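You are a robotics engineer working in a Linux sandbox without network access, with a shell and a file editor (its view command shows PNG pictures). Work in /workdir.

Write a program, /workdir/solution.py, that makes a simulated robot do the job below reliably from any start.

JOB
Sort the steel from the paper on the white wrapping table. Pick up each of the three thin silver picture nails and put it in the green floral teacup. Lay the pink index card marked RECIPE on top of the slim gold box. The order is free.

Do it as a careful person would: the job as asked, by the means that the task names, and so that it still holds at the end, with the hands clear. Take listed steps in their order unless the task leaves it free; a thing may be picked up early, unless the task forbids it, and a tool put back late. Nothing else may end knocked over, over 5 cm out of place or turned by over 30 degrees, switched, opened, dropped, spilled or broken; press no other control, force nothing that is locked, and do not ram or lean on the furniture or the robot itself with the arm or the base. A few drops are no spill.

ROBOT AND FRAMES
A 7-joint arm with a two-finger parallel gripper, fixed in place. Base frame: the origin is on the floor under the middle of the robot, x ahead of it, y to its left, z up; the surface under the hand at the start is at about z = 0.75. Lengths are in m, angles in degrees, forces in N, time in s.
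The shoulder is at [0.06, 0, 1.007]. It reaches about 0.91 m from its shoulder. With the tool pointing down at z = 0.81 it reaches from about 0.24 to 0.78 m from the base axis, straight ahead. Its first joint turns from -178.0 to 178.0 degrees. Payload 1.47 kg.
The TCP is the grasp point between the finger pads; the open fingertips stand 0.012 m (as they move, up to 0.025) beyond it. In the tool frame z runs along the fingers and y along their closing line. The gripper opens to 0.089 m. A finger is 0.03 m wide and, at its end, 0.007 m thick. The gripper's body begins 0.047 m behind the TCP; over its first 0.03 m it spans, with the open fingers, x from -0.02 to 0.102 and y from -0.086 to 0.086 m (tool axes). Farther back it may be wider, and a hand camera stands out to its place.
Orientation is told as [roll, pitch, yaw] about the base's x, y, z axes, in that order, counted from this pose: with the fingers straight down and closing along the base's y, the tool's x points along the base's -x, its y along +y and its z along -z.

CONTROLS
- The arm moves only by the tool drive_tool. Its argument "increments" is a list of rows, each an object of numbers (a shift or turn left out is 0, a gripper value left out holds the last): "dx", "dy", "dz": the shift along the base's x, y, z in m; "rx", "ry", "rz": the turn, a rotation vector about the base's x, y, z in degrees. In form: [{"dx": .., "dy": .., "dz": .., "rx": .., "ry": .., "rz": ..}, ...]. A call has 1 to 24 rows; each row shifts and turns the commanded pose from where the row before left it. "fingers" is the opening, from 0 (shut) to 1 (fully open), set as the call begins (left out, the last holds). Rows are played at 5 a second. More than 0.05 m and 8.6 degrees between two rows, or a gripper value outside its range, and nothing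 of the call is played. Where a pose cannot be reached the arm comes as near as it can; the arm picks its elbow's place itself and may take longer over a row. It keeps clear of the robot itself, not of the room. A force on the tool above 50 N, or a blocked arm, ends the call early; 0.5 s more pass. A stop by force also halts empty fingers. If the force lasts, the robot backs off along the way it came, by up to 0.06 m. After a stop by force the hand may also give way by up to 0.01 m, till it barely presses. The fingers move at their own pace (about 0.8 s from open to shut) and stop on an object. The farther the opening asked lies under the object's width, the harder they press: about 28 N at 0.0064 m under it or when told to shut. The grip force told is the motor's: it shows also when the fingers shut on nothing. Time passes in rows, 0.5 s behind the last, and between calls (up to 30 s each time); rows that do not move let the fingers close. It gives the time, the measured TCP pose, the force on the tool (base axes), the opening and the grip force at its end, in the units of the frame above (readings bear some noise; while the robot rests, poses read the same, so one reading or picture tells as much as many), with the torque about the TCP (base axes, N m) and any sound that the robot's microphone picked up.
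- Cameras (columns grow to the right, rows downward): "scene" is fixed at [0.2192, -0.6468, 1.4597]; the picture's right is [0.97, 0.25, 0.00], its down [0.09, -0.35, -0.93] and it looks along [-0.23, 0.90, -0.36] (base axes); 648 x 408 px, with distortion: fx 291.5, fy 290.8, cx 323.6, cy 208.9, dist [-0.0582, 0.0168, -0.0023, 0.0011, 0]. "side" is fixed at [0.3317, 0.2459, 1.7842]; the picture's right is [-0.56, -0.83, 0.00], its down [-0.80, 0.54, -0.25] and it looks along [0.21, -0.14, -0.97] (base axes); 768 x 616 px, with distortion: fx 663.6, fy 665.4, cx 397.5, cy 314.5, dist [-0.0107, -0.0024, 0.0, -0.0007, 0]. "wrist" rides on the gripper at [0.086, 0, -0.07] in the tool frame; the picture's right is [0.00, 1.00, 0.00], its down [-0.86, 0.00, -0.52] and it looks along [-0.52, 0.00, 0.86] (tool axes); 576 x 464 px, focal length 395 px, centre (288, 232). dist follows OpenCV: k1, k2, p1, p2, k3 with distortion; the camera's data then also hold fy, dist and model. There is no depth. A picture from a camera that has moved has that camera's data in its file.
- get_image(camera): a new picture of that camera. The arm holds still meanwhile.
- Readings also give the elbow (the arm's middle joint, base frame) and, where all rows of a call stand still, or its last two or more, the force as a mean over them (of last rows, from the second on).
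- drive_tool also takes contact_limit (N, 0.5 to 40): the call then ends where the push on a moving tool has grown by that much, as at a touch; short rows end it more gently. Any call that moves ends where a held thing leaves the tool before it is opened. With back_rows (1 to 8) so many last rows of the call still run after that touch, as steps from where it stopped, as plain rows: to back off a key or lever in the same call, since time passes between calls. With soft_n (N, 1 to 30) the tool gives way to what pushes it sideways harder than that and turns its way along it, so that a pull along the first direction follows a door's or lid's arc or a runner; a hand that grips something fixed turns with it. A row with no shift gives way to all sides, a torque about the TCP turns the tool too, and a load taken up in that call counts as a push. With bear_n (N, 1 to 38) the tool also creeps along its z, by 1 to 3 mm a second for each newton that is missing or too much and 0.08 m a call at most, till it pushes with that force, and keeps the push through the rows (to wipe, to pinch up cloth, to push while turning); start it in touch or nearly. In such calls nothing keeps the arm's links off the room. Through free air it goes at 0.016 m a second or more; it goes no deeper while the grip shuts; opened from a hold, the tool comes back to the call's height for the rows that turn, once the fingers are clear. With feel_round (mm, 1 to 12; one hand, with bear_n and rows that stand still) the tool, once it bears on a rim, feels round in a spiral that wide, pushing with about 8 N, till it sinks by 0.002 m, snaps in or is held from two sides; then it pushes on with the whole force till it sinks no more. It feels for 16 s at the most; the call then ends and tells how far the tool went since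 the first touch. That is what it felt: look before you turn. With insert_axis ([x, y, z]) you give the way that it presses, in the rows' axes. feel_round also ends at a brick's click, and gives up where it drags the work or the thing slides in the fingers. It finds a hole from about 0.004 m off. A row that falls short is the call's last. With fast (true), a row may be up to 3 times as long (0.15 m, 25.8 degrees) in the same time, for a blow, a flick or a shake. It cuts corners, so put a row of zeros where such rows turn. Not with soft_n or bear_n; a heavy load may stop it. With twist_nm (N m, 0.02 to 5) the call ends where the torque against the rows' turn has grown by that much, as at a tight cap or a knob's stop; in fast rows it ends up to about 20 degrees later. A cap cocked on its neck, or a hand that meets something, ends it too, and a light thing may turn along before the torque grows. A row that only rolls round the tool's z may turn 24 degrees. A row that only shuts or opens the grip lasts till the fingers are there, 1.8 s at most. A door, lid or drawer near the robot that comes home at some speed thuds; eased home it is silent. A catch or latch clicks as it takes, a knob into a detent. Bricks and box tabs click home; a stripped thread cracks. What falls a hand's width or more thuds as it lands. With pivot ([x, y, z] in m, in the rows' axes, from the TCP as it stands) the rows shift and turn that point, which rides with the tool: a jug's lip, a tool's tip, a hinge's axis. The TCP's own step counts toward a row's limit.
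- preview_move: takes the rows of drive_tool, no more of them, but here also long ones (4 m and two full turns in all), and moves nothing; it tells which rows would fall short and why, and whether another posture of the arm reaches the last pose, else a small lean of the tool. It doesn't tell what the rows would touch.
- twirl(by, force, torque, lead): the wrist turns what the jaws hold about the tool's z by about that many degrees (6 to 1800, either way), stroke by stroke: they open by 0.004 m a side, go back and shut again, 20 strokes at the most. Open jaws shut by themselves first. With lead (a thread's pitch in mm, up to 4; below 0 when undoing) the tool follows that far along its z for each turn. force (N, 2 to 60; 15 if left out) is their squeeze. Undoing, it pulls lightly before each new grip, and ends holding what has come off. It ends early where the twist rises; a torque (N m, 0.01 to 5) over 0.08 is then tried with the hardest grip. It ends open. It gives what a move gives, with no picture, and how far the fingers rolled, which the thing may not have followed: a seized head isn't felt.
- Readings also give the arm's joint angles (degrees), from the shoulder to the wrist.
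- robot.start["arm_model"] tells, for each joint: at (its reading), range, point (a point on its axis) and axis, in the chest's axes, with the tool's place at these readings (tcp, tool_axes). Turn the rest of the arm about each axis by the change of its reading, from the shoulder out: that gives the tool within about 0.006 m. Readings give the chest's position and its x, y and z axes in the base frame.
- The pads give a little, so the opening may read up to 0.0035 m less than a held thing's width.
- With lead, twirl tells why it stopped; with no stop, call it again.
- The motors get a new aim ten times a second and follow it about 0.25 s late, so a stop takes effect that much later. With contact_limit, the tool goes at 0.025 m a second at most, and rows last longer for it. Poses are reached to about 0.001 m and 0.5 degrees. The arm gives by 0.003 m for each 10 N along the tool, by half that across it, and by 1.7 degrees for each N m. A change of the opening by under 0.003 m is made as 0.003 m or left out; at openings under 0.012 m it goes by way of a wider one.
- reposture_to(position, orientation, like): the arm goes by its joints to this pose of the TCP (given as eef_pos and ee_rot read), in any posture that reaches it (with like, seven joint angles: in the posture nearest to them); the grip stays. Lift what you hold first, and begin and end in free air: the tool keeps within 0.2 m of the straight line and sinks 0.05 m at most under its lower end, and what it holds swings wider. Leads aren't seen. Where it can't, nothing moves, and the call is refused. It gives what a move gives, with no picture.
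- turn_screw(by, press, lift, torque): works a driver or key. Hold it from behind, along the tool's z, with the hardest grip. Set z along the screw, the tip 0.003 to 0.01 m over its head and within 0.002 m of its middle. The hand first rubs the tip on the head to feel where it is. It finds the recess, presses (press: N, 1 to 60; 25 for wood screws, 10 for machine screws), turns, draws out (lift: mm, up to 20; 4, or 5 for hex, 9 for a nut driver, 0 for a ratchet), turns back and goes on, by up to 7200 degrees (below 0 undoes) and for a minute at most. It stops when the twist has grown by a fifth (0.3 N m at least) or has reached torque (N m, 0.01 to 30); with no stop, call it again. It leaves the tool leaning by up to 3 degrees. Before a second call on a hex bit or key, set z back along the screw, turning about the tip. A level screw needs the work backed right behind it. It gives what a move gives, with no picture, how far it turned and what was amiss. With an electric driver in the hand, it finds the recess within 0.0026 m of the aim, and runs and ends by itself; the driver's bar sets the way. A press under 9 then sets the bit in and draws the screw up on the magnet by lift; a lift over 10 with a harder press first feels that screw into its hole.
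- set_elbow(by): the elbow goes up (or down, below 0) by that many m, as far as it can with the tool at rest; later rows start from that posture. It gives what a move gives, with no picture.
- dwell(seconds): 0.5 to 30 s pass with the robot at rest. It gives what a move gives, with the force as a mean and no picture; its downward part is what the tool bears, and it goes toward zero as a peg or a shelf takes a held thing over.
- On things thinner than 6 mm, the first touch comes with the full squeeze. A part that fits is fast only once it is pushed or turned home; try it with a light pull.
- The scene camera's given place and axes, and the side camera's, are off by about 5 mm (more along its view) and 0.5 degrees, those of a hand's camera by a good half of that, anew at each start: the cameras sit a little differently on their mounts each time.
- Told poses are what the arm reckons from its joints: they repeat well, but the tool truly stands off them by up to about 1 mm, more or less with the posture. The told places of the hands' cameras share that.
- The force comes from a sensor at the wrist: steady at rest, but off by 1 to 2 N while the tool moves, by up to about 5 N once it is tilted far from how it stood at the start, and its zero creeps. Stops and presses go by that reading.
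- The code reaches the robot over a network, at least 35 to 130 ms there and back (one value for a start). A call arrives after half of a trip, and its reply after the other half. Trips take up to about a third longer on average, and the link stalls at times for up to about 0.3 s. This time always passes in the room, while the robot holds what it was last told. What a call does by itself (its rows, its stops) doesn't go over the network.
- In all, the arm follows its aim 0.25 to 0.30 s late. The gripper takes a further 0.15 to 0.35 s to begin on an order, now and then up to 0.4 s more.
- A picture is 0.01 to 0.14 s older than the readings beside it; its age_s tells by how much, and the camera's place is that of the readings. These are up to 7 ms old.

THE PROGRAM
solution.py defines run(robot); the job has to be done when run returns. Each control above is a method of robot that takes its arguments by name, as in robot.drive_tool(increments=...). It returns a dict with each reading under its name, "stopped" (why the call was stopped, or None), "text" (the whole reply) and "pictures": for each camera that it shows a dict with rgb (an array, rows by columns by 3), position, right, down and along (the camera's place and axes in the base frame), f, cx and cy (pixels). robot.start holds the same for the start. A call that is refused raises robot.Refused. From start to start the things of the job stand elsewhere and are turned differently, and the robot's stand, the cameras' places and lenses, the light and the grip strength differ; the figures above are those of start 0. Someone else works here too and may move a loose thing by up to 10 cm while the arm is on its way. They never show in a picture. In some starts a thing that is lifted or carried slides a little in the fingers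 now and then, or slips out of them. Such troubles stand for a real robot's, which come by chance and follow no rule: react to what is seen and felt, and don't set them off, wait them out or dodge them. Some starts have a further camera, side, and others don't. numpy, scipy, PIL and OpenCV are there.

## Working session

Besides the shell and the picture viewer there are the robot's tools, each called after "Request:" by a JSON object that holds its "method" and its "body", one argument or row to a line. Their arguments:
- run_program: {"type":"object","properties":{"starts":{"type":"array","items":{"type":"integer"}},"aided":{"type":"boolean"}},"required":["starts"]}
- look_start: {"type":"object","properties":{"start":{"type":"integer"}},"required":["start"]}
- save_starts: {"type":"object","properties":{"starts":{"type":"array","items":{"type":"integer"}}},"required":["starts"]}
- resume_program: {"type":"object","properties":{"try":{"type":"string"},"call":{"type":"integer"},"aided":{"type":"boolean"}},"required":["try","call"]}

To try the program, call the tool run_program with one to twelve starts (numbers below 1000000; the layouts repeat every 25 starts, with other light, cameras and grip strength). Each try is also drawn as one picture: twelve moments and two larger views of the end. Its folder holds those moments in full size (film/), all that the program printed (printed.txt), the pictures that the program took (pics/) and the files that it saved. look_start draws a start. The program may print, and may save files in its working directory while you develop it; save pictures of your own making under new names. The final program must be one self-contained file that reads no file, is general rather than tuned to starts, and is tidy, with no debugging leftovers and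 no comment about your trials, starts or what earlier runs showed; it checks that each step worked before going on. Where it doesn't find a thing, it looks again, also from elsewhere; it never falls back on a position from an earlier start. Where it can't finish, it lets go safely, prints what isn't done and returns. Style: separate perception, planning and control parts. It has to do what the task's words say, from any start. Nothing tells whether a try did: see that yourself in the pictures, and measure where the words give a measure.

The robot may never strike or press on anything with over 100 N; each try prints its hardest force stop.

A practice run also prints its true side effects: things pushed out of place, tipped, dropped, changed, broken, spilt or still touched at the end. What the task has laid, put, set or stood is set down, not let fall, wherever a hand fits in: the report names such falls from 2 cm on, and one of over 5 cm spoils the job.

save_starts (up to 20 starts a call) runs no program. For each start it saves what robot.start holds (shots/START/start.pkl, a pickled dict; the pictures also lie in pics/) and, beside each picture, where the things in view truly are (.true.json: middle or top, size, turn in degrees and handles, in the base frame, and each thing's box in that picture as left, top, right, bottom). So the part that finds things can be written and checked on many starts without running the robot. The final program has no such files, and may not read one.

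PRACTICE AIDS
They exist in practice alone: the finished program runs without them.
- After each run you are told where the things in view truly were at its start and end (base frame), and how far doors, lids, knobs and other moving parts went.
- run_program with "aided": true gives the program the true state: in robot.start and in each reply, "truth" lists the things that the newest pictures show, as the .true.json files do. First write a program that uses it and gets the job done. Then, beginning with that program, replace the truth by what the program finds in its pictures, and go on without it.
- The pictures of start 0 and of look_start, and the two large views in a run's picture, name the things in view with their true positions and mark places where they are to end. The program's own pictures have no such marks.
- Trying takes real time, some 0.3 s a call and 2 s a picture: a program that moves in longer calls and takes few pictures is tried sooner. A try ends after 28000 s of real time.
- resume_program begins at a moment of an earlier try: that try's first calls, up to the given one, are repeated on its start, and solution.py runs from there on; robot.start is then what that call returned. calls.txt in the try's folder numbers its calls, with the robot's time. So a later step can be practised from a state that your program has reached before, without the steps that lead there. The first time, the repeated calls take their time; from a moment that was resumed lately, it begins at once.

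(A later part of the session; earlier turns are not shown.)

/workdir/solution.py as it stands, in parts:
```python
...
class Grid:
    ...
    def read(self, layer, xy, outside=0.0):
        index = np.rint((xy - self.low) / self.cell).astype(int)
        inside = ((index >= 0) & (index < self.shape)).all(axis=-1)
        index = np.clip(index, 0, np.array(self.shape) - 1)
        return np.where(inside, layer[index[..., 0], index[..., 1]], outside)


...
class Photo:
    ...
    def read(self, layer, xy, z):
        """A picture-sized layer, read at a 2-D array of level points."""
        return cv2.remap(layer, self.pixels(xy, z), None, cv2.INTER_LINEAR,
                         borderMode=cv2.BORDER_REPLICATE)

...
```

Request:
{"method": "run_program", "body": {
  "starts": [256,254,259,263,265,269],
  "aided": true
}}

```text
start 256: the program ran to its end; ended at 679 s after 405 calls; force stops 0; side effects: none; picture: runs/029_start256/film.png
truly, at the start (base frame, m): picture nail middle [0.496, 0.247, 0.752], turned -155.0 degrees; floral teacup middle [0.39, 0.085, 0.778], turned 161.0 degrees; picture nail middle [0.416, 0.386, 0.752], turned -125.0 degrees; picture nail middle [0.581, 0.067, 0.752], turned -160.0 degrees; index card middle [0.297, 0.352, 0.751], turned -147.0 degrees; slim gold box middle [0.795, -0.007, 0.758], turned -54.0 degrees; badge blank middle [0.55, 0.52, 0.753], turned 180.0 degrees; leather key fob middle [0.59, 0.43, 0.752], turned -95.0 degrees; wooden gift tag middle [0.6, 0.36, 0.752], turned -84.0 degrees; wooden gift tag middle [0.6, 0.3, 0.752], turned -90.0 degrees
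truly, at the end (base frame, m): picture nail middle [0.404, 0.082, 0.764], turned -163.0 degrees; floral teacup middle [0.39, 0.085, 0.778], turned 161.0 degrees; picture nail middle [0.402, 0.077, 0.759], turned 179.0 degrees; picture nail middle [0.4, 0.072, 0.782], turned 104.0 degrees; index card middle [0.796, 0.002, 0.767], turned -50.0 degrees; slim gold box middle [0.799, -0.013, 0.758], turned -51.0 degrees; ballpoint pen middle [0.752, -0.135, 0.833], turned -44.0 degrees; invoice middle [0.76, -0.175, 0.75], its own corners [[0.815, -0.067, 0.75], [0.677, -0.086, 0.75], [0.704, -0.284, 0.75], [0.843, -0.265, 0.75]], 100% lying open; pack of paper napkins middle [0.762, -0.301, 0.889], turned -115.0 degrees; sleeve of brass eyelets middle [0.79, 0.245, 0.756], turned 180.0 degrees; ballpoint pen middle [1.01, -0.07, 0.756], turned -20.0 degrees; sleeve of brass eyelets middle [0.79, 0.275, 0.756], turned 180.0 degrees; large gift box lid middle [0.795, -0.365, 0.812], turned -126.0 degrees; small gift box lid middle [0.77, -0.388, 0.872], turned -112.0 degrees; medium gift box lid middle [0.762, -0.385, 0.849], turned -114.0 degrees; small gift box middle [0.77, -0.388, 0.866], turned -112.0 degrees
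truly, parts that move: eyelet press ram slides from 0 (shut) to 42 (open) mm: -0 at the start, -0 to -0 on the way, -0 at the end; eyelet press lever turns from 0 (shut) to 62 (open) degrees: -0 at the start, -0 to -0 on the way, -0 at the end
TRUE dropped 0.047 [(' card', [0.769, 0.058, 0.766], -53.0, 15), ('d box', [0.795, -0.007, 0.758], -54.0, 0)]
Setback: harness drop
Setback: the card did not get to the edge
Done: the nails are in the cup and the card lies on the gold box.
TRUE end [(' card', [0.796, 0.002, 0.767], -50.0, 0), ('d box', [0.799, -0.013, 0.758], -51.0, 0)]

start 254: the program ran to its end; ended at 222 s after 150 calls; force stops 0; side effects: none; picture: runs/029_start254/film.png
truly, at the start (base frame, m): picture nail middle [0.479, 0.102, 0.752], turned 112.0 degrees; floral teacup middle [0.411, -0.032, 0.778], turned -152.0 degrees; picture nail middle [0.443, 0.362, 0.752], turned 132.0 degrees; picture nail middle [0.568, 0.116, 0.752], turned 123.0 degrees; index card middle [0.298, 0.261, 0.751], turned -175.0 degrees; slim gold box middle [0.795, -0.007, 0.758], turned -54.0 degrees; wooden gift tag middle [0.6, 0.3, 0.752], turned -90.0 degrees; wooden gift tag middle [0.6, 0.36, 0.752], turned -84.0 degrees
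truly, at the end (base frame, m): picture nail middle [0.42, -0.027, 0.765], turned 176.0 degrees; floral teacup middle [0.411, -0.032, 0.778], turned -152.0 degrees; picture nail middle [0.42, -0.027, 0.76], turned -9.0 degrees; picture nail middle [0.419, -0.034, 0.782], turned 87.0 degrees; index card middle [0.779, 0.039, 0.767], turned 126.0 degrees; slim gold box middle [0.795, -0.007, 0.758], turned -54.0 degrees; ballpoint pen middle [0.75, -0.135, 0.833], turned -52.0 degrees; sleeve of brass eyelets middle [0.79, 0.245, 0.756], turned 180.0 degrees; invoice middle [0.76, -0.175, 0.75], its own corners [[0.815, -0.067, 0.75], [0.677, -0.086, 0.75], [0.705, -0.284, 0.75], [0.843, -0.265, 0.75]], 100% lying open; sleeve of brass eyelets middle [0.79, 0.275, 0.756], turned 180.0 degrees; pack of paper napkins middle [0.762, -0.301, 0.889], turned -115.0 degrees; wooden gift tag middle [0.6, 0.3, 0.752], turned -90.0 degrees; wooden gift tag middle [0.71, 0.33, 0.752], turned -78.0 degrees; ballpoint pen middle [1.01, -0.07, 0.756], turned -20.0 degrees; eyelet press lever middle [0.903, 0.37, 1.086], turned to -0.0 degrees (shut 0.0, open 62.0); wooden gift tag middle [0.6, 0.36, 0.752], turned -84.0 degrees
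truly, parts that move: eyelet press ram slides from 0 (shut) to 42 (open) mm: -0 at the start, -0 to -0 on the way, -0 at the end; eyelet press lever turns from 0 (shut) to 62 (open) degrees: -0 at the start, -0 to -0 on the way, -0 at the end
TRUE dropped 0.026 [(' card', [0.779, 0.039, 0.767], 126.0, 0), ('d box', [0.795, -0.007, 0.758], -54.0, 0)]
Setback: harness drop
Done: the nails are in the cup and the card lies on the gold box.
TRUE end [(' card', [0.779, 0.039, 0.767], 126.0, 0), ('d box', [0.795, -0.007, 0.758], -54.0, 0)]

start 259: the program ran to its end; ended at 324 s after 197 calls; force stops 0; side effects: none; picture: runs/029_start259/film.png
truly, at the start (base frame, m): picture nail middle [0.465, 0.214, 0.752], turned -124.0 degrees; floral teacup middle [0.343, 0.274, 0.778], turned 72.0 degrees; picture nail middle [0.363, 0.059, 0.752], turned -121.0 degrees; picture nail middle [0.804, 0.174, 0.752], turned 119.0 degrees; index card middle [0.481, 0.42, 0.751], turned 93.0 degrees; slim gold box middle [0.795, 0.043, 0.758], turned -54.0 degrees
truly, at the end (base frame, m): picture nail middle [0.338, 0.261, 0.765], turned -142.0 degrees; floral teacup middle [0.343, 0.274, 0.778], turned 72.0 degrees; picture nail middle [0.338, 0.262, 0.759], turned -147.0 degrees; picture nail middle [0.335, 0.26, 0.785], turned -141.0 degrees; index card middle [0.792, 0.061, 0.767], turned 128.0 degrees; slim gold box middle [0.795, 0.043, 0.758], turned -54.0 degrees; ballpoint pen middle [0.75, -0.085, 0.833], turned -52.0 degrees; invoice middle [0.76, -0.125, 0.75], its own corners [[0.815, -0.017, 0.75], [0.677, -0.036, 0.75], [0.705, -0.234, 0.75], [0.843, -0.215, 0.75]], 100% lying open; pack of paper napkins middle [0.762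, -0.251, 0.889], turned -115.0 degrees; sleeve of brass eyelets middle [0.79, 0.295, 0.756], turned 180.0 degrees; ballpoint pen middle [1.01, -0.02, 0.756], turned -20.0 degrees; sleeve of brass eyelets middle [0.79, 0.325, 0.756], turned 180.0 degrees; large gift box lid middle [0.795, -0.315, 0.812], turned -126.0 degrees; small gift box lid middle [0.77, -0.338, 0.872], turned -112.0 degrees; medium gift box lid middle [0.762, -0.335, 0.849], turned -114.0 degrees; small gift box middle [0.77, -0.338, 0.866], turned -112.0 degrees
truly, parts that move: eyelet press ram slides from 0 (shut) to 42 (open) mm: -0 at the start, -0 to -0 on the way, -0 at the end; eyelet press lever turns from 0 (shut) to 62 (open) degrees: -0 at the start, -0 to -0 on the way, -0 at the end
Setback: it slipped out of the fingers
Done: the nails are in the cup and the card lies on the gold box.
TRUE end [(' card', [0.792, 0.061, 0.767], 128.0, 0), ('d box', [0.795, 0.043, 0.758], -54.0, 0)]

start 263: the program ran to its end; ended at 511 s after 304 calls; force stops 0; side effects: none; picture: runs/029_start263/film.png
truly, at the start (base frame, m): picture nail middle [0.479, 0.166, 0.752], turned 148.0 degrees; floral teacup middle [0.357, 0.092, 0.778], turned 45.0 degrees; picture nail middle [0.72, 0.274, 0.752], turned 78.0 degrees; picture nail middle [0.614, 0.195, 0.752], turned -133.0 degrees; index card middle [0.296, 0.335, 0.751], turned -99.0 degrees; slim gold box middle [0.795, 0.043, 0.758], turned -54.0 degrees; badge blank middle [0.55, 0.57, 0.753], turned 180.0 degrees; leather key fob middle [0.59, 0.48, 0.752], turned -95.0 degrees; wooden gift tag middle [0.6, 0.41, 0.752], turned -84.0 degrees; wooden gift tag middle [0.6, 0.35, 0.752], turned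 -90.0 degrees
truly, at the end (base frame, m): picture nail middle [0.347, 0.084, 0.765], turned -176.0 degrees; floral teacup middle [0.357, 0.092, 0.778], turned 45.0 degrees; picture nail middle [0.349, 0.083, 0.759], turned -100.0 degrees; picture nail middle [0.349, 0.077, 0.783], turned 78.0 degrees; index card middle [0.755, 0.089, 0.766], turned 112.0 degrees; slim gold box middle [0.799, 0.035, 0.758], turned -52.0 degrees; ballpoint pen middle [0.75, -0.084, 0.833], turned -52.0 degrees; invoice middle [0.76, -0.125, 0.75], its own corners [[0.815, -0.017, 0.75], [0.677, -0.036, 0.75], [0.705, -0.234, 0.75], [0.843, -0.215, 0.75]], 100% lying open; sleeve of brass eyelets middle [0.79, 0.295, 0.756], turned 180.0 degrees; sleeve of brass eyelets middle [0.79, 0.325, 0.756], turned 180.0 degrees; pack of paper napkins middle [0.762, -0.251, 0.889], turned -115.0 degrees; wooden gift tag middle [0.6, 0.35, 0.752], turned -90.0 degrees; wooden gift tag middle [0.71, 0.38, 0.752], turned -78.0 degrees; ballpoint pen middle [1.01, -0.02, 0.756], turned -20.0 degrees; eyelet press ram middle [0.88, 0.42, 0.922], slid to -0.0 (shut 0.0, open 0.042); wooden gift tag middle [0.6, 0.41, 0.752], turned -84.0 degrees
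truly, parts that move: eyelet press ram slides from 0 (shut) to 42 (open) mm: -0 at the start, -0 to -0 on the way, -0 at the end; eyelet press lever turns from 0 (shut) to 62 (open) degrees: -0 at the start, -0 to -0 on the way, -0 at the end
TRUE dropped 0.077 [(' card', [0.781, 0.107, 0.767], 119.0, 0), ('d box', [0.795, 0.043, 0.758], -54.0, 0)]
Setback: harness drop
Setback: the card did not get to the edge
Done: the nails are in the cup and the card lies on the gold box.
TRUE end [(' card', [0.755, 0.089, 0.766], 112.0, 13), ('d box', [0.799, 0.035, 0.758], -52.0, 0)]

start 265: the program ran to its end; ended at 406 s after 244 calls; force stops 0; side effects: none; picture: runs/029_start265/film.png
truly, at the start (base frame, m): picture nail middle [0.483, 0.376, 0.752], turned 48.0 degrees; floral teacup middle [0.525, 0.259, 0.778], turned -119.0 degrees; picture nail middle [0.29, 0.407, 0.752], turned 12.0 degrees; picture nail middle [0.63, 0.131, 0.752], turned -45.0 degrees; index card middle [0.361, 0.269, 0.751], turned -68.0 degrees; slim gold box middle [0.795, 0.143, 0.758], turned -54.0 degrees; wooden gift tag middle [0.6, 0.45, 0.752], turned -90.0 degrees
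truly, at the end (base frame, m): picture nail middle [0.533, 0.268, 0.765], turned 31.0 degrees; floral teacup middle [0.525, 0.259, 0.778], turned -119.0 degrees; picture nail middle [0.529, 0.272, 0.76], turned 38.0 degrees; picture nail middle [0.541, 0.278, 0.783], turned -170.0 degrees; index card middle [0.795, 0.161, 0.767], turned 127.0 degrees; slim gold box middle [0.795, 0.143, 0.758], turned -54.0 degrees; ballpoint pen middle [0.751, 0.015, 0.833], turned -52.0 degrees; invoice middle [0.76, -0.025, 0.75], its own corners [[0.815, 0.083, 0.75], [0.677, 0.064, 0.75], [0.705, -0.134, 0.75], [0.843, -0.115, 0.75]], 100% lying open; pack of paper napkins middle [0.762, -0.151, 0.889], turned -115.0 degrees; sleeve of brass eyelets middle [0.79, 0.395, 0.756], turned 180.0 degrees; ballpoint pen middle [1.01, 0.08, 0.756], turned -20.0 degrees; sleeve of brass eyelets middle [0.79, 0.425, 0.756], turned 180.0 degrees; large gift box lid middle [0.795, -0.215, 0.812], turned -126.0 degrees; small gift box lid middle [0.77, -0.238, 0.872], turned -112.0 degrees; medium gift box lid middle [0.762, -0.235, 0.849], turned -114.0 degrees; small gift box middle [0.77, -0.238, 0.866], turned -112.0 degrees
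truly, parts that move: eyelet press ram slides from 0 (shut) to 42 (open) mm: -0 at the start, -0 to -0 on the way, -0 at the end; eyelet press lever turns from 0 (shut) to 62 (open) degrees: -0 at the start, -0 to -0 on the way, -0 at the end
TRUE dropped 0.051 [(' card', [0.771, 0.213, 0.765], 129.0, 14), ('d box', [0.795, 0.143, 0.758], -54.0, 0)]
Setback: harness drop
Done: the nails are in the cup and the card lies on the gold box.
TRUE end [(' card', [0.795, 0.161, 0.767], 127.0, 0), ('d box', [0.795, 0.143, 0.758], -54.0, 0)]

start 269: the program ran to its end; ended at 727 s after 438 calls; force stops 0; side effects: none; picture: runs/029_start269/film.png
truly, at the start (base frame, m): picture nail middle [0.545, 0.356, 0.752], turned -69.0 degrees; floral teacup middle [0.393, 0.151, 0.778], turned 154.0 degrees; picture nail middle [0.69, 0.222, 0.752], turned -43.0 degrees; picture nail middle [0.663, 0.31, 0.752], turned -23.0 degrees; index card middle [0.361, 0.264, 0.751], turned -2.0 degrees; slim gold box middle [0.795, 0.093, 0.758], turned -54.0 degrees; wooden gift tag middle [0.6, 0.4, 0.752], turned -90.0 degrees; wooden gift tag middle [0.6, 0.46, 0.752], turned -84.0 degrees; leather key fob middle [0.59, 0.53, 0.752], turned -95.0 degrees
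truly, at the end (base frame, m): picture nail middle [0.404, 0.144, 0.765], turned -159.0 degrees; floral teacup middle [0.393, 0.151, 0.778], turned 154.0 degrees; picture nail middle [0.411, 0.139, 0.782], turned 112.0 degrees; index card middle [0.795, 0.109, 0.767], turned -53.0 degrees; slim gold box middle [0.798, 0.09, 0.758], turned -52.0 degrees; ballpoint pen middle [0.754, -0.039, 0.833], turned -50.0 degrees; invoice middle [0.76, -0.075, 0.75], its own corners [[0.815, 0.034, 0.75], [0.677, 0.014, 0.75], [0.705, -0.184, 0.75], [0.843, -0.164, 0.75]], 100% lying open; pack of paper napkins middle [0.762, -0.2, 0.889], turned -115.0 degrees; sleeve of brass eyelets middle [0.79, 0.345, 0.756], turned 180.0 degrees; ballpoint pen middle [1.01, 0.03, 0.756], turned -20.0 degrees; sleeve of brass eyelets middle [0.79, 0.375, 0.756], turned 180.0 degrees; large gift box lid middle [0.795, -0.265, 0.812], turned -126.0 degrees; small gift box lid middle [0.77, -0.288, 0.872], turned -112.0 degrees; medium gift box lid middle [0.762, -0.285, 0.849], turned -114.0 degrees; small gift box middle [0.77, -0.288, 0.866], turned -112.0 degrees; medium gift box middle [0.762, -0.285, 0.841], turned -114.0 degrees
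truly, parts that move: eyelet press ram slides from 0 (shut) to 42 (open) mm: -0 at the start, -0 to -0 on the way, -0 at the end; eyelet press lever turns from 0 (shut) to 62 (open) degrees: -0 at the start, -0 to -0 on the way, -0 at the end
Setback: it slipped out of the fingers
Setback: a nail is not to be found again
TRUE dropped 0.053 [(' card', [0.768, 0.159, 0.766], -53.0, 14), ('d box', [0.795, 0.093, 0.758], -54.0, 0)]
Setback: harness drop
Setback: the card did not get to the edge
Done: the nails are in the cup and the card lies on the gold box.
TRUE end [(' card', [0.795, 0.109, 0.767], -53.0, 0), ('d box', [0.798, 0.09, 0.758], -52.0, 0)]
```

```bash
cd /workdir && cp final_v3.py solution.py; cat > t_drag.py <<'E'
import re,sys
L=open(f'runs/{sys.argv[1]}/log.txt').read().split('\n')
i=next(k for k,l in enumerate(L) if l.startswith('DROP'))
n=0
for l in L[i:]:
    if l.startswith('       T '):
        m=re.findall(r"\('(card| box| pen)', (\[[^\]]*\]), ([-\d.]+), (\d+)\)",l); out='      '+' '.join(f'{a}{b} {c}/{d}' for a,b,c,d in m[:2])
    elif 'contact_limit' in l: out=re.sub(r' q \[.*?\]','',l)[:135]
    elif l.startswith(('> drag','> push','< push','< dock','> check','TRUE','> take')): out=l[:120]
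    else: continue
    print(out); n+=1
    if n>int(sys.argv[2]): break
E
python3 t_drag.py 029_start263 75; echo =====; python3 t_drag.py 029_start256 28
```

```text
TRUE dropped 0.077 [(' card', [0.781, 0.107, 0.767], 119.0, 0), ('d box', [0.795, 0.043, 0.758], -54.0, 0)]
> check_card []
      card[0.781, 0.107, 0.767] 119.0/0  box[0.795, 0.043, 0.758] -54.0/0
      card[0.781, 0.107, 0.767] 119.0/0  box[0.795, 0.043, 0.758] -54.0/0
      card[0.781, 0.107, 0.767] 119.0/0  box[0.795, 0.043, 0.758] -54.0/0
> drag []
155    t254 10 {'contact_limit': 3.0} [0.7851, 0.1575, 0.7884] [0.0, 15.0, -172.0] F [0.3, -0.8, 0.3] w 0.0216 stopped in row 9: the fo
156    t260 22 {'contact_limit': 12} [0.7125, 0.1368, 0.785] [0.0, 15.0, -171.0] F [0.3, -1.1, -0.4] w 0.0216  
      card[0.778, 0.105, 0.767] 122.0/0  box[0.795, 0.042, 0.758] -54.0/0
> drag []
164    t271 10 {'contact_limit': 3.0} [0.7771, 0.1568, 0.7871] [0.0, 15.0, -172.0] F [-0.2, -0.7, 0.7] w 0.0216 stopped in row 10: the 
165    t277 22 {'contact_limit': 12} [0.7058, 0.1363, 0.7842] [-0.0, 15.0, -172.0] F [0.5, -0.9, -0.5] w 0.0216  
      card[0.776, 0.103, 0.767] 124.0/0  box[0.795, 0.041, 0.758] -53.0/0
> drag []
173    t288 10 {'contact_limit': 3.0} [0.7349, 0.1301, 0.7866] [0.0, 0.0, -172.0] F [0.0, 0.0, 0.5] w 0.022 stopped in row 9: the force
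174    t294 22 {'contact_limit': 12} [0.6623, 0.1115, 0.7838] [0.0, -0.0, -172.0] F [-0.1, 0.0, 0.0] w 0.0216  
      card[0.775, 0.103, 0.767] 124.0/16  box[0.796, 0.04, 0.758] -53.0/0
> drag []
182    t304 10 {'contact_limit': 3.0} [0.7349, 0.1276, 0.7871] [0.0, 0.0, -172.0] F [-0.1, -0.1, 1.3] w 0.022 stopped in row 9: the for
183    t310 22 {'contact_limit': 12} [0.6611, 0.1091, 0.7849] [0.0, 0.0, -172.0] F [0.1, 0.0, -0.1] w 0.022  
      card[0.774, 0.103, 0.767] 124.0/15  box[0.796, 0.04, 0.758] -53.0/0
> drag []
191    t321 10 {'contact_limit': 3.0} [0.7338, 0.1272, 0.7873] [0.0, -0.0, -172.0] F [-0.1, -0.2, 1.2] w 0.0224 stopped in row 9: the f
192    t327 22 {'contact_limit': 12} [0.661, 0.1077, 0.7847] [0.0, -0.0, -172.0] F [0.3, 0.3, 0.1] w 0.0224  
      card[0.769, 0.1, 0.767] 122.0/15  box[0.796, 0.04, 0.758] -53.0/0
> drag []
200    t338 10 {'contact_limit': 3.0} [0.7375, 0.1307, 0.7867] [0.0, 0.0, -172.0] F [0.0, -0.1, 2.2] w 0.022 stopped in row 9: the forc
201    t343 22 {'contact_limit': 12} [0.6654, 0.1114, 0.7842] [-0.0, -0.0, -172.0] F [0.2, 0.2, -0.1] w 0.022  
      card[0.765, 0.096, 0.767] 120.0/15  box[0.797, 0.04, 0.758] -53.0/0
> drag []
209    t354 10 {'contact_limit': 3.0} [0.7334, 0.1282, 0.787] [0.0, 0.0, -172.0] F [-0.9, 0.0, 3.1] w 0.0228 stopped in row 9: the forc
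210    t358 22 {'contact_limit': 12} [0.6577, 0.1283, 0.7852] [-0.0, -0.0, -172.0] F [0.2, 0.1, 0.1] w 0.0228  
      card[0.764, 0.096, 0.767] 120.0/15  box[0.797, 0.039, 0.758] -53.0/0
> drag []
218    t369 10 {'contact_limit': 3.0} [0.7331, 0.1277, 0.787] [0.0, -0.0, -173.0] F [0.1, -0.3, 0.8] w 0.022 stopped in row 9: the forc
219    t375 22 {'contact_limit': 12} [0.6575, 0.1277, 0.7856] [-0.0, 0.0, -172.0] F [0.4, 0.0, -0.1] w 0.022  
      card[0.764, 0.096, 0.767] 120.0/15  box[0.797, 0.039, 0.758] -53.0/0
> drag []
227    t386 10 {'contact_limit': 3.0} [0.7341, 0.1284, 0.7867] [0.0, 0.0, -172.0] F [0.1, -0.2, 1.1] w 0.022 stopped in row 9: the forc
228    t392 22 {'contact_limit': 12} [0.656, 0.1281, 0.7839] [0.0, 0.0, -173.0] F [0.2, -0.1, 0.2] w 0.022  
      card[0.764, 0.096, 0.766] 120.0/14  box[0.797, 0.038, 0.758] -53.0/0
> drag []
236    t402 10 {'contact_limit': 3.0} [0.7345, 0.1279, 0.7871] [0.0, 0.0, -173.0] F [0.1, 0.2, 0.2] w 0.0224 stopped in row 9: the forc
237    t407 22 {'contact_limit': 12} [0.6566, 0.1278, 0.785] [-0.0, -0.0, -172.0] F [0.1, 0.3, -0.1] w 0.0224  
      card[0.762, 0.093, 0.767] 118.0/14  box[0.797, 0.038, 0.758] -53.0/0
> drag []
245    t417 10 {'contact_limit': 3.0} [0.7336, 0.1264, 0.7871] [0.0, 0.0, -173.0] F [0.3, 0.1, 0.7] w 0.0228 stopped in row 9: the forc
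246    t423 22 {'contact_limit': 12} [0.6566, 0.1267, 0.7846] [0.0, -1.0, -173.0] F [0.2, 0.1, 0.4] w 0.0224  
      card[0.761, 0.093, 0.766] 117.0/14  box[0.798, 0.038, 0.758] -52.0/0
> drag []
254    t433 10 {'contact_limit': 3.0} [0.7412, 0.1295, 0.7873] [0.0, 0.0, -173.0] F [0.1, 0.1, 1.2] w 0.0224 stopped in row 9: the forc
255    t438 22 {'contact_limit': 12} [0.6655, 0.1311, 0.7857] [0.0, 0.0, -173.0] F [0.3, 0.0, 0.0] w 0.0224  
      card[0.76, 0.093, 0.766] 116.0/14  box[0.798, 0.037, 0.758] -52.0/0
> drag []
263    t449 10 {'contact_limit': 3.0} [0.7313, 0.1264, 0.7868] [0.0, -0.0, -173.0] F [0.3, 0.1, 0.4] w 0.022 stopped in row 9: the forc
264    t454 22 {'contact_limit': 12} [0.6544, 0.1258, 0.784] [-0.0, -0.0, -172.0] F [0.0, 0.2, 0.2] w 0.022  
      card[0.76, 0.092, 0.766] 116.0/14  box[0.799, 0.036, 0.758] -52.0/0
> drag []
272    t465 10 {'contact_limit': 3.0} [0.7325, 0.1258, 0.787] [0.0, 0.0, -173.0] F [0.4, 0.0, 0.3] w 0.0224 stopped in row 9: the force
273    t471 22 {'contact_limit': 12} [0.6548, 0.1261, 0.784] [-0.0, -0.0, -173.0] F [0.4, 0.0, -0.2] w 0.0224  
      card[0.758, 0.091, 0.766] 115.0/13  box[0.799, 0.036, 0.758] -52.0/0
> drag []
281    t481 10 {'contact_limit': 3.0} [0.7219, 0.1216, 0.7861] [0.0, 0.0, -173.0] F [-1.0, -0.5, 3.1] w 0.0224 stopped in row 9: the fo
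282    t487 22 {'contact_limit': 12} [0.6451, 0.1207, 0.7836] [-0.0, 0.0, -173.0] F [0.3, -0.1, -0.1] w 0.022  
      card[0.755, 0.089, 0.766] 112.0/13  box[0.799, 0.036, 0.758] -52.0/0
> drag []
290    t498 10 {'contact_limit': 3.0} [0.7196, 0.1203, 0.7858] [0.0, 0.0, -173.0] F [0.0, -0.3, 1.2] w 0.0224 stopped in row 9: the for
291    t504 22 {'contact_limit': 12} [0.648, 0.1018, 0.7833] [0.0, 0.0, -173.0] F [0.3, -0.3, 0.2] w 0.022  
      card[0.755, 0.089, 0.766] 112.0/13  box[0.799, 0.035, 0.758] -52.0/0
< dock_card RAISED Setback('the card did not get to the edge')
> check_card []
      card[0.755, 0.089, 0.766] 112.0/13  box[0.799, 0.035, 0.758] -52.0/0
TRUE end [(' card', [0.755, 0.089, 0.766], 112.0, 13), ('d box', [0.799, 0.035, 0.758], -52.0, 0)]
=====
TRUE dropped 0.047 [(' card', [0.769, 0.058, 0.766], -53.0, 15), ('d box', [0.795, -0.007, 0.758], -54.0, 0)]
> check_card []
      card[0.769, 0.058, 0.766] -53.0/15  box[0.795, -0.007, 0.758] -54.0/0
      card[0.769, 0.058, 0.766] -53.0/15  box[0.795, -0.007, 0.758] -54.0/0
      card[0.769, 0.058, 0.766] -53.0/15  box[0.795, -0.007, 0.758] -54.0/0
> drag []
165    t259 10 {'contact_limit': 3.0} [0.7601, 0.1027, 0.7872] [-0.0, 0.0, -176.0] F [-0.2, 0.6, 1.8] w 0.022 stopped in row 9: the for
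166    t265 22 {'contact_limit': 12} [0.6942, 0.0637, 0.7859] [0.0, -0.0, -176.0] F [-0.2, 0.2, 1.0] w 0.0216  
      card[0.749, 0.043, 0.766] -60.0/14  box[0.795, -0.008, 0.758] -54.0/0
> drag []
172    t273 10 {'contact_limit': 3.0} [0.7128, 0.0673, 0.7876] [0.0, 0.0, -177.0] F [-1.3, 0.3, 3.7] w 0.0223 stopped in row 9: the for
173    t278 22 {'contact_limit': 12} [0.6394, 0.048, 0.7856] [0.0, 0.0, -176.0] F [-0.1, 0.1, 0.0] w 0.0223  
      card[0.742, 0.039, 0.765] -58.0/14  box[0.795, -0.008, 0.758] -54.0/0
> drag []
181    t288 10 {'contact_limit': 3.0} [0.702, 0.066, 0.7865] [0.0, 0.0, -177.0] F [-0.3, 0.2, 0.7] w 0.022 stopped in row 9: the force 
182    t294 22 {'contact_limit': 12} [0.6291, 0.0481, 0.7832] [0.0, -0.0, -177.0] F [0.1, 0.0, 0.0] w 0.022  
      card[0.736, 0.035, 0.765] -59.0/14  box[0.795, -0.008, 0.758] -54.0/0
> drag []
190    t304 10 {'contact_limit': 3.0} [0.696, 0.062, 0.7867] [0.0, -0.0, -177.0] F [-0.2, 0.1, 0.3] w 0.0229 stopped in row 9: the forc
191    t309 22 {'contact_limit': 12} [0.6241, 0.043, 0.7858] [-0.0, 0.0, -177.0] F [-0.1, 0.4, 0.0] w 0.0229  
      card[0.735, 0.034, 0.765] -60.0/14  box[0.795, -0.008, 0.758] -54.0/0
> drag []
199    t320 10 {'contact_limit': 3.0} [0.6948, 0.0615, 0.7861] [-0.0, 0.0, -177.0] F [0.0, -0.2, 1.0] w 0.022 stopped in row 9: the for
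200    t326 22 {'contact_limit': 12} [0.6242, 0.0431, 0.7838] [0.0, -0.0, -177.0] F [0.2, 0.0, -0.2] w 0.022  
      card[0.735, 0.034, 0.765] -60.0/14  box[0.796, -0.008, 0.758] -54.0/0
> drag []
208    t335 10 {'contact_limit': 3.0} [0.6953, 0.0606, 0.7862] [0.0, 0.0, -177.0] F [-0.3, 0.1, 0.5] w 0.022 stopped in row 9: the forc
209    t340 22 {'contact_limit': 12} [0.6239, 0.0429, 0.785] [0.0, 0.0, -177.0] F [-0.1, 0.0, 0.0] w 0.022  
      card[0.735, 0.032, 0.765] -61.0/14  box[0.797, -0.009, 0.758] -53.0/0
```

```bash
cd /workdir && ls && cmp solution.py final_v3.py && echo same && diff final_v3.py sol.py; wc -l final_v3.py; cat t_check.py
```

```text
build.sh
cands.pkl
dev.sh
devdrop.py
devdrop2.py
devlib.py
devtail.py
ed.py
exp_1.py
exp_2.py
exp_3.py
exp_4.py
exp_5.py
exp_6.py
exp_7.py
exp_8.py
exp_head.py
final_v1.py
final_v2.py
final_v3.py
k_all.py
kin.py
lg.sh
lint.py
maps.pkl
pics
rl.py
runs
shots
show_truth.py
sol.py
sol_before_tidy.py
solution.py
src
start0
t_2024.py
t_2024b.py
t_2024c.py
t_3011.py
t_4004.py
t_all.py
t_bare.py
t_cands.py
t_carry.py
t_check.py
t_cupmove.py
t_drag.py
t_end.py
t_false.py
t_final.py
t_fing.py
t_hull.py
t_hull2.py
t_hull3.py
t_map.py
t_map2.py
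t_map3.py
t_maps.py
t_nail.py
t_nail2.py
t_plan.py
t_rep.py
t_routes.py
t_same.py
t_slab.py
t_slip.py
t_spots.py
t_tune.py
t_tune2.py
t_var.py
ul.py
v1.py
v2.py
v3.py
v4.py
v5.py
v6.py
view
same
981c981
<     return points[under][np.argsort(table.to_flat[under])]
---
>     return points[under][np.argsort(table.to_flat[under])] if under.sum() > 3 else []
1007a1008,1015
> def pressing_spot(card, bearing, table):
>     """Where to press a card to drag it: toward its leading end, or far from what it lies on."""
>     if len(spots_under(card, table)) == 0:
>         return card.xy + 0.025 * np.cos(np.radians(bearing - card.yaw)) * unit(card.yaw)
>     spots = card.xy + outline(*(CARD_HALF_SIZE - 0.018)) @ unit(card.yaw + np.array([0, 90]))
>     return spots[np.argmax(ROOM.read(table.to_flat, spots))]
> 
> 
1015c1023
<         lead = 0.025 * np.cos(np.radians(bearing - card.yaw)) * unit(card.yaw)
---
>         lead = pressing_spot(card, bearing, table) - card.xy
1463c1471,1472
<             if len(spots) < 4:
---
>             moves = pushes_off(self.card, spots, self.table) if len(spots) else []
>             if not moves:
1465c1474
<             self.attempt(self.push_off, spots)
---
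>             self.attempt(self.push_off, moves, spots[0])
1469c1478
<     def push_off(self, spots):
---
>     def push_off(self, moves, spot):
1471c1480
<         move = self.approach(pushes_off(self.card, spots, self.table), 0.04)
---
>         move = self.approach(moves, 0.04)
1473,1474c1482,1483
<         probe = probing_pose(move, spots[0], self.card)
<         self.arm.move(raised(probe, 0.04), 0.02)
---
>         probe = probing_pose(move, spot, self.card)
>         self.come_down(Move(probe), raised(probe, 0.04))
1550c1559
<         """The card has to lie over the box, and to look as large as it would at that height."""
---
>         """The card has to lie over the box, with the outline that it has when level at that height."""
1552c1561
<         self.card_on_box = bool(card and card.score > self.card.score
---
>         self.card_on_box = bool(card and card.score > max(self.card.score, 0.9)
1566c1575
<         missing = max(NAIL_COUNT - self.nails_in_cup, 0)
---
>         missing = self.nails_in_cup < NAIL_COUNT
1568c1577
<             print(f"Not done: {missing} of the nails are not known to be in the cup.")
---
>             print(f"Not done: only {self.nails_in_cup} of {NAIL_COUNT} nails are known to be in the cup.")
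1578 final_v3.py
import glob, numpy as np, sol as S, ul
from multiprocessing import Pool
def one(d):
    fs=sorted(glob.glob(d+'/pics/*_wrist.png'))
    cal=S.calibrate([ul.load(f) for f in fs[1:9]])
    p=S.Photo(ul.load(fs[-1]),S.FULL_OPENING,cal)
    a=S.find_card([p]); b=S.find_card([p],S.TABLE_Z+S.BOX_SIZE[2])
    return d[5:], a and round(a.score,3), b and round(b.score,3)
if __name__=='__main__':
    ds=sorted(d for r in ('019','020','021','022','024','027','028') for d in glob.glob(f'runs/{r}_*'))
    with Pool(4) as P: R=P.map(one,ds)
    R.sort(key=lambda r: r[2] or 0)
    for r in R[:12]: print(r)
    print(len(R), np.percentile([r[2] or 0 for r in R],[5,25,50,95]))
```

```bash
cd /workdir; wc -l src/*
```

```text
  118 src/a_common.py
  151 src/b_photo.py
  120 src/c_nails.py
  122 src/d_things.py
  137 src/e_table.py
  434 src/f_plan.py
  136 src/g_control.py
  369 src/h_job.py
 1587 total
```

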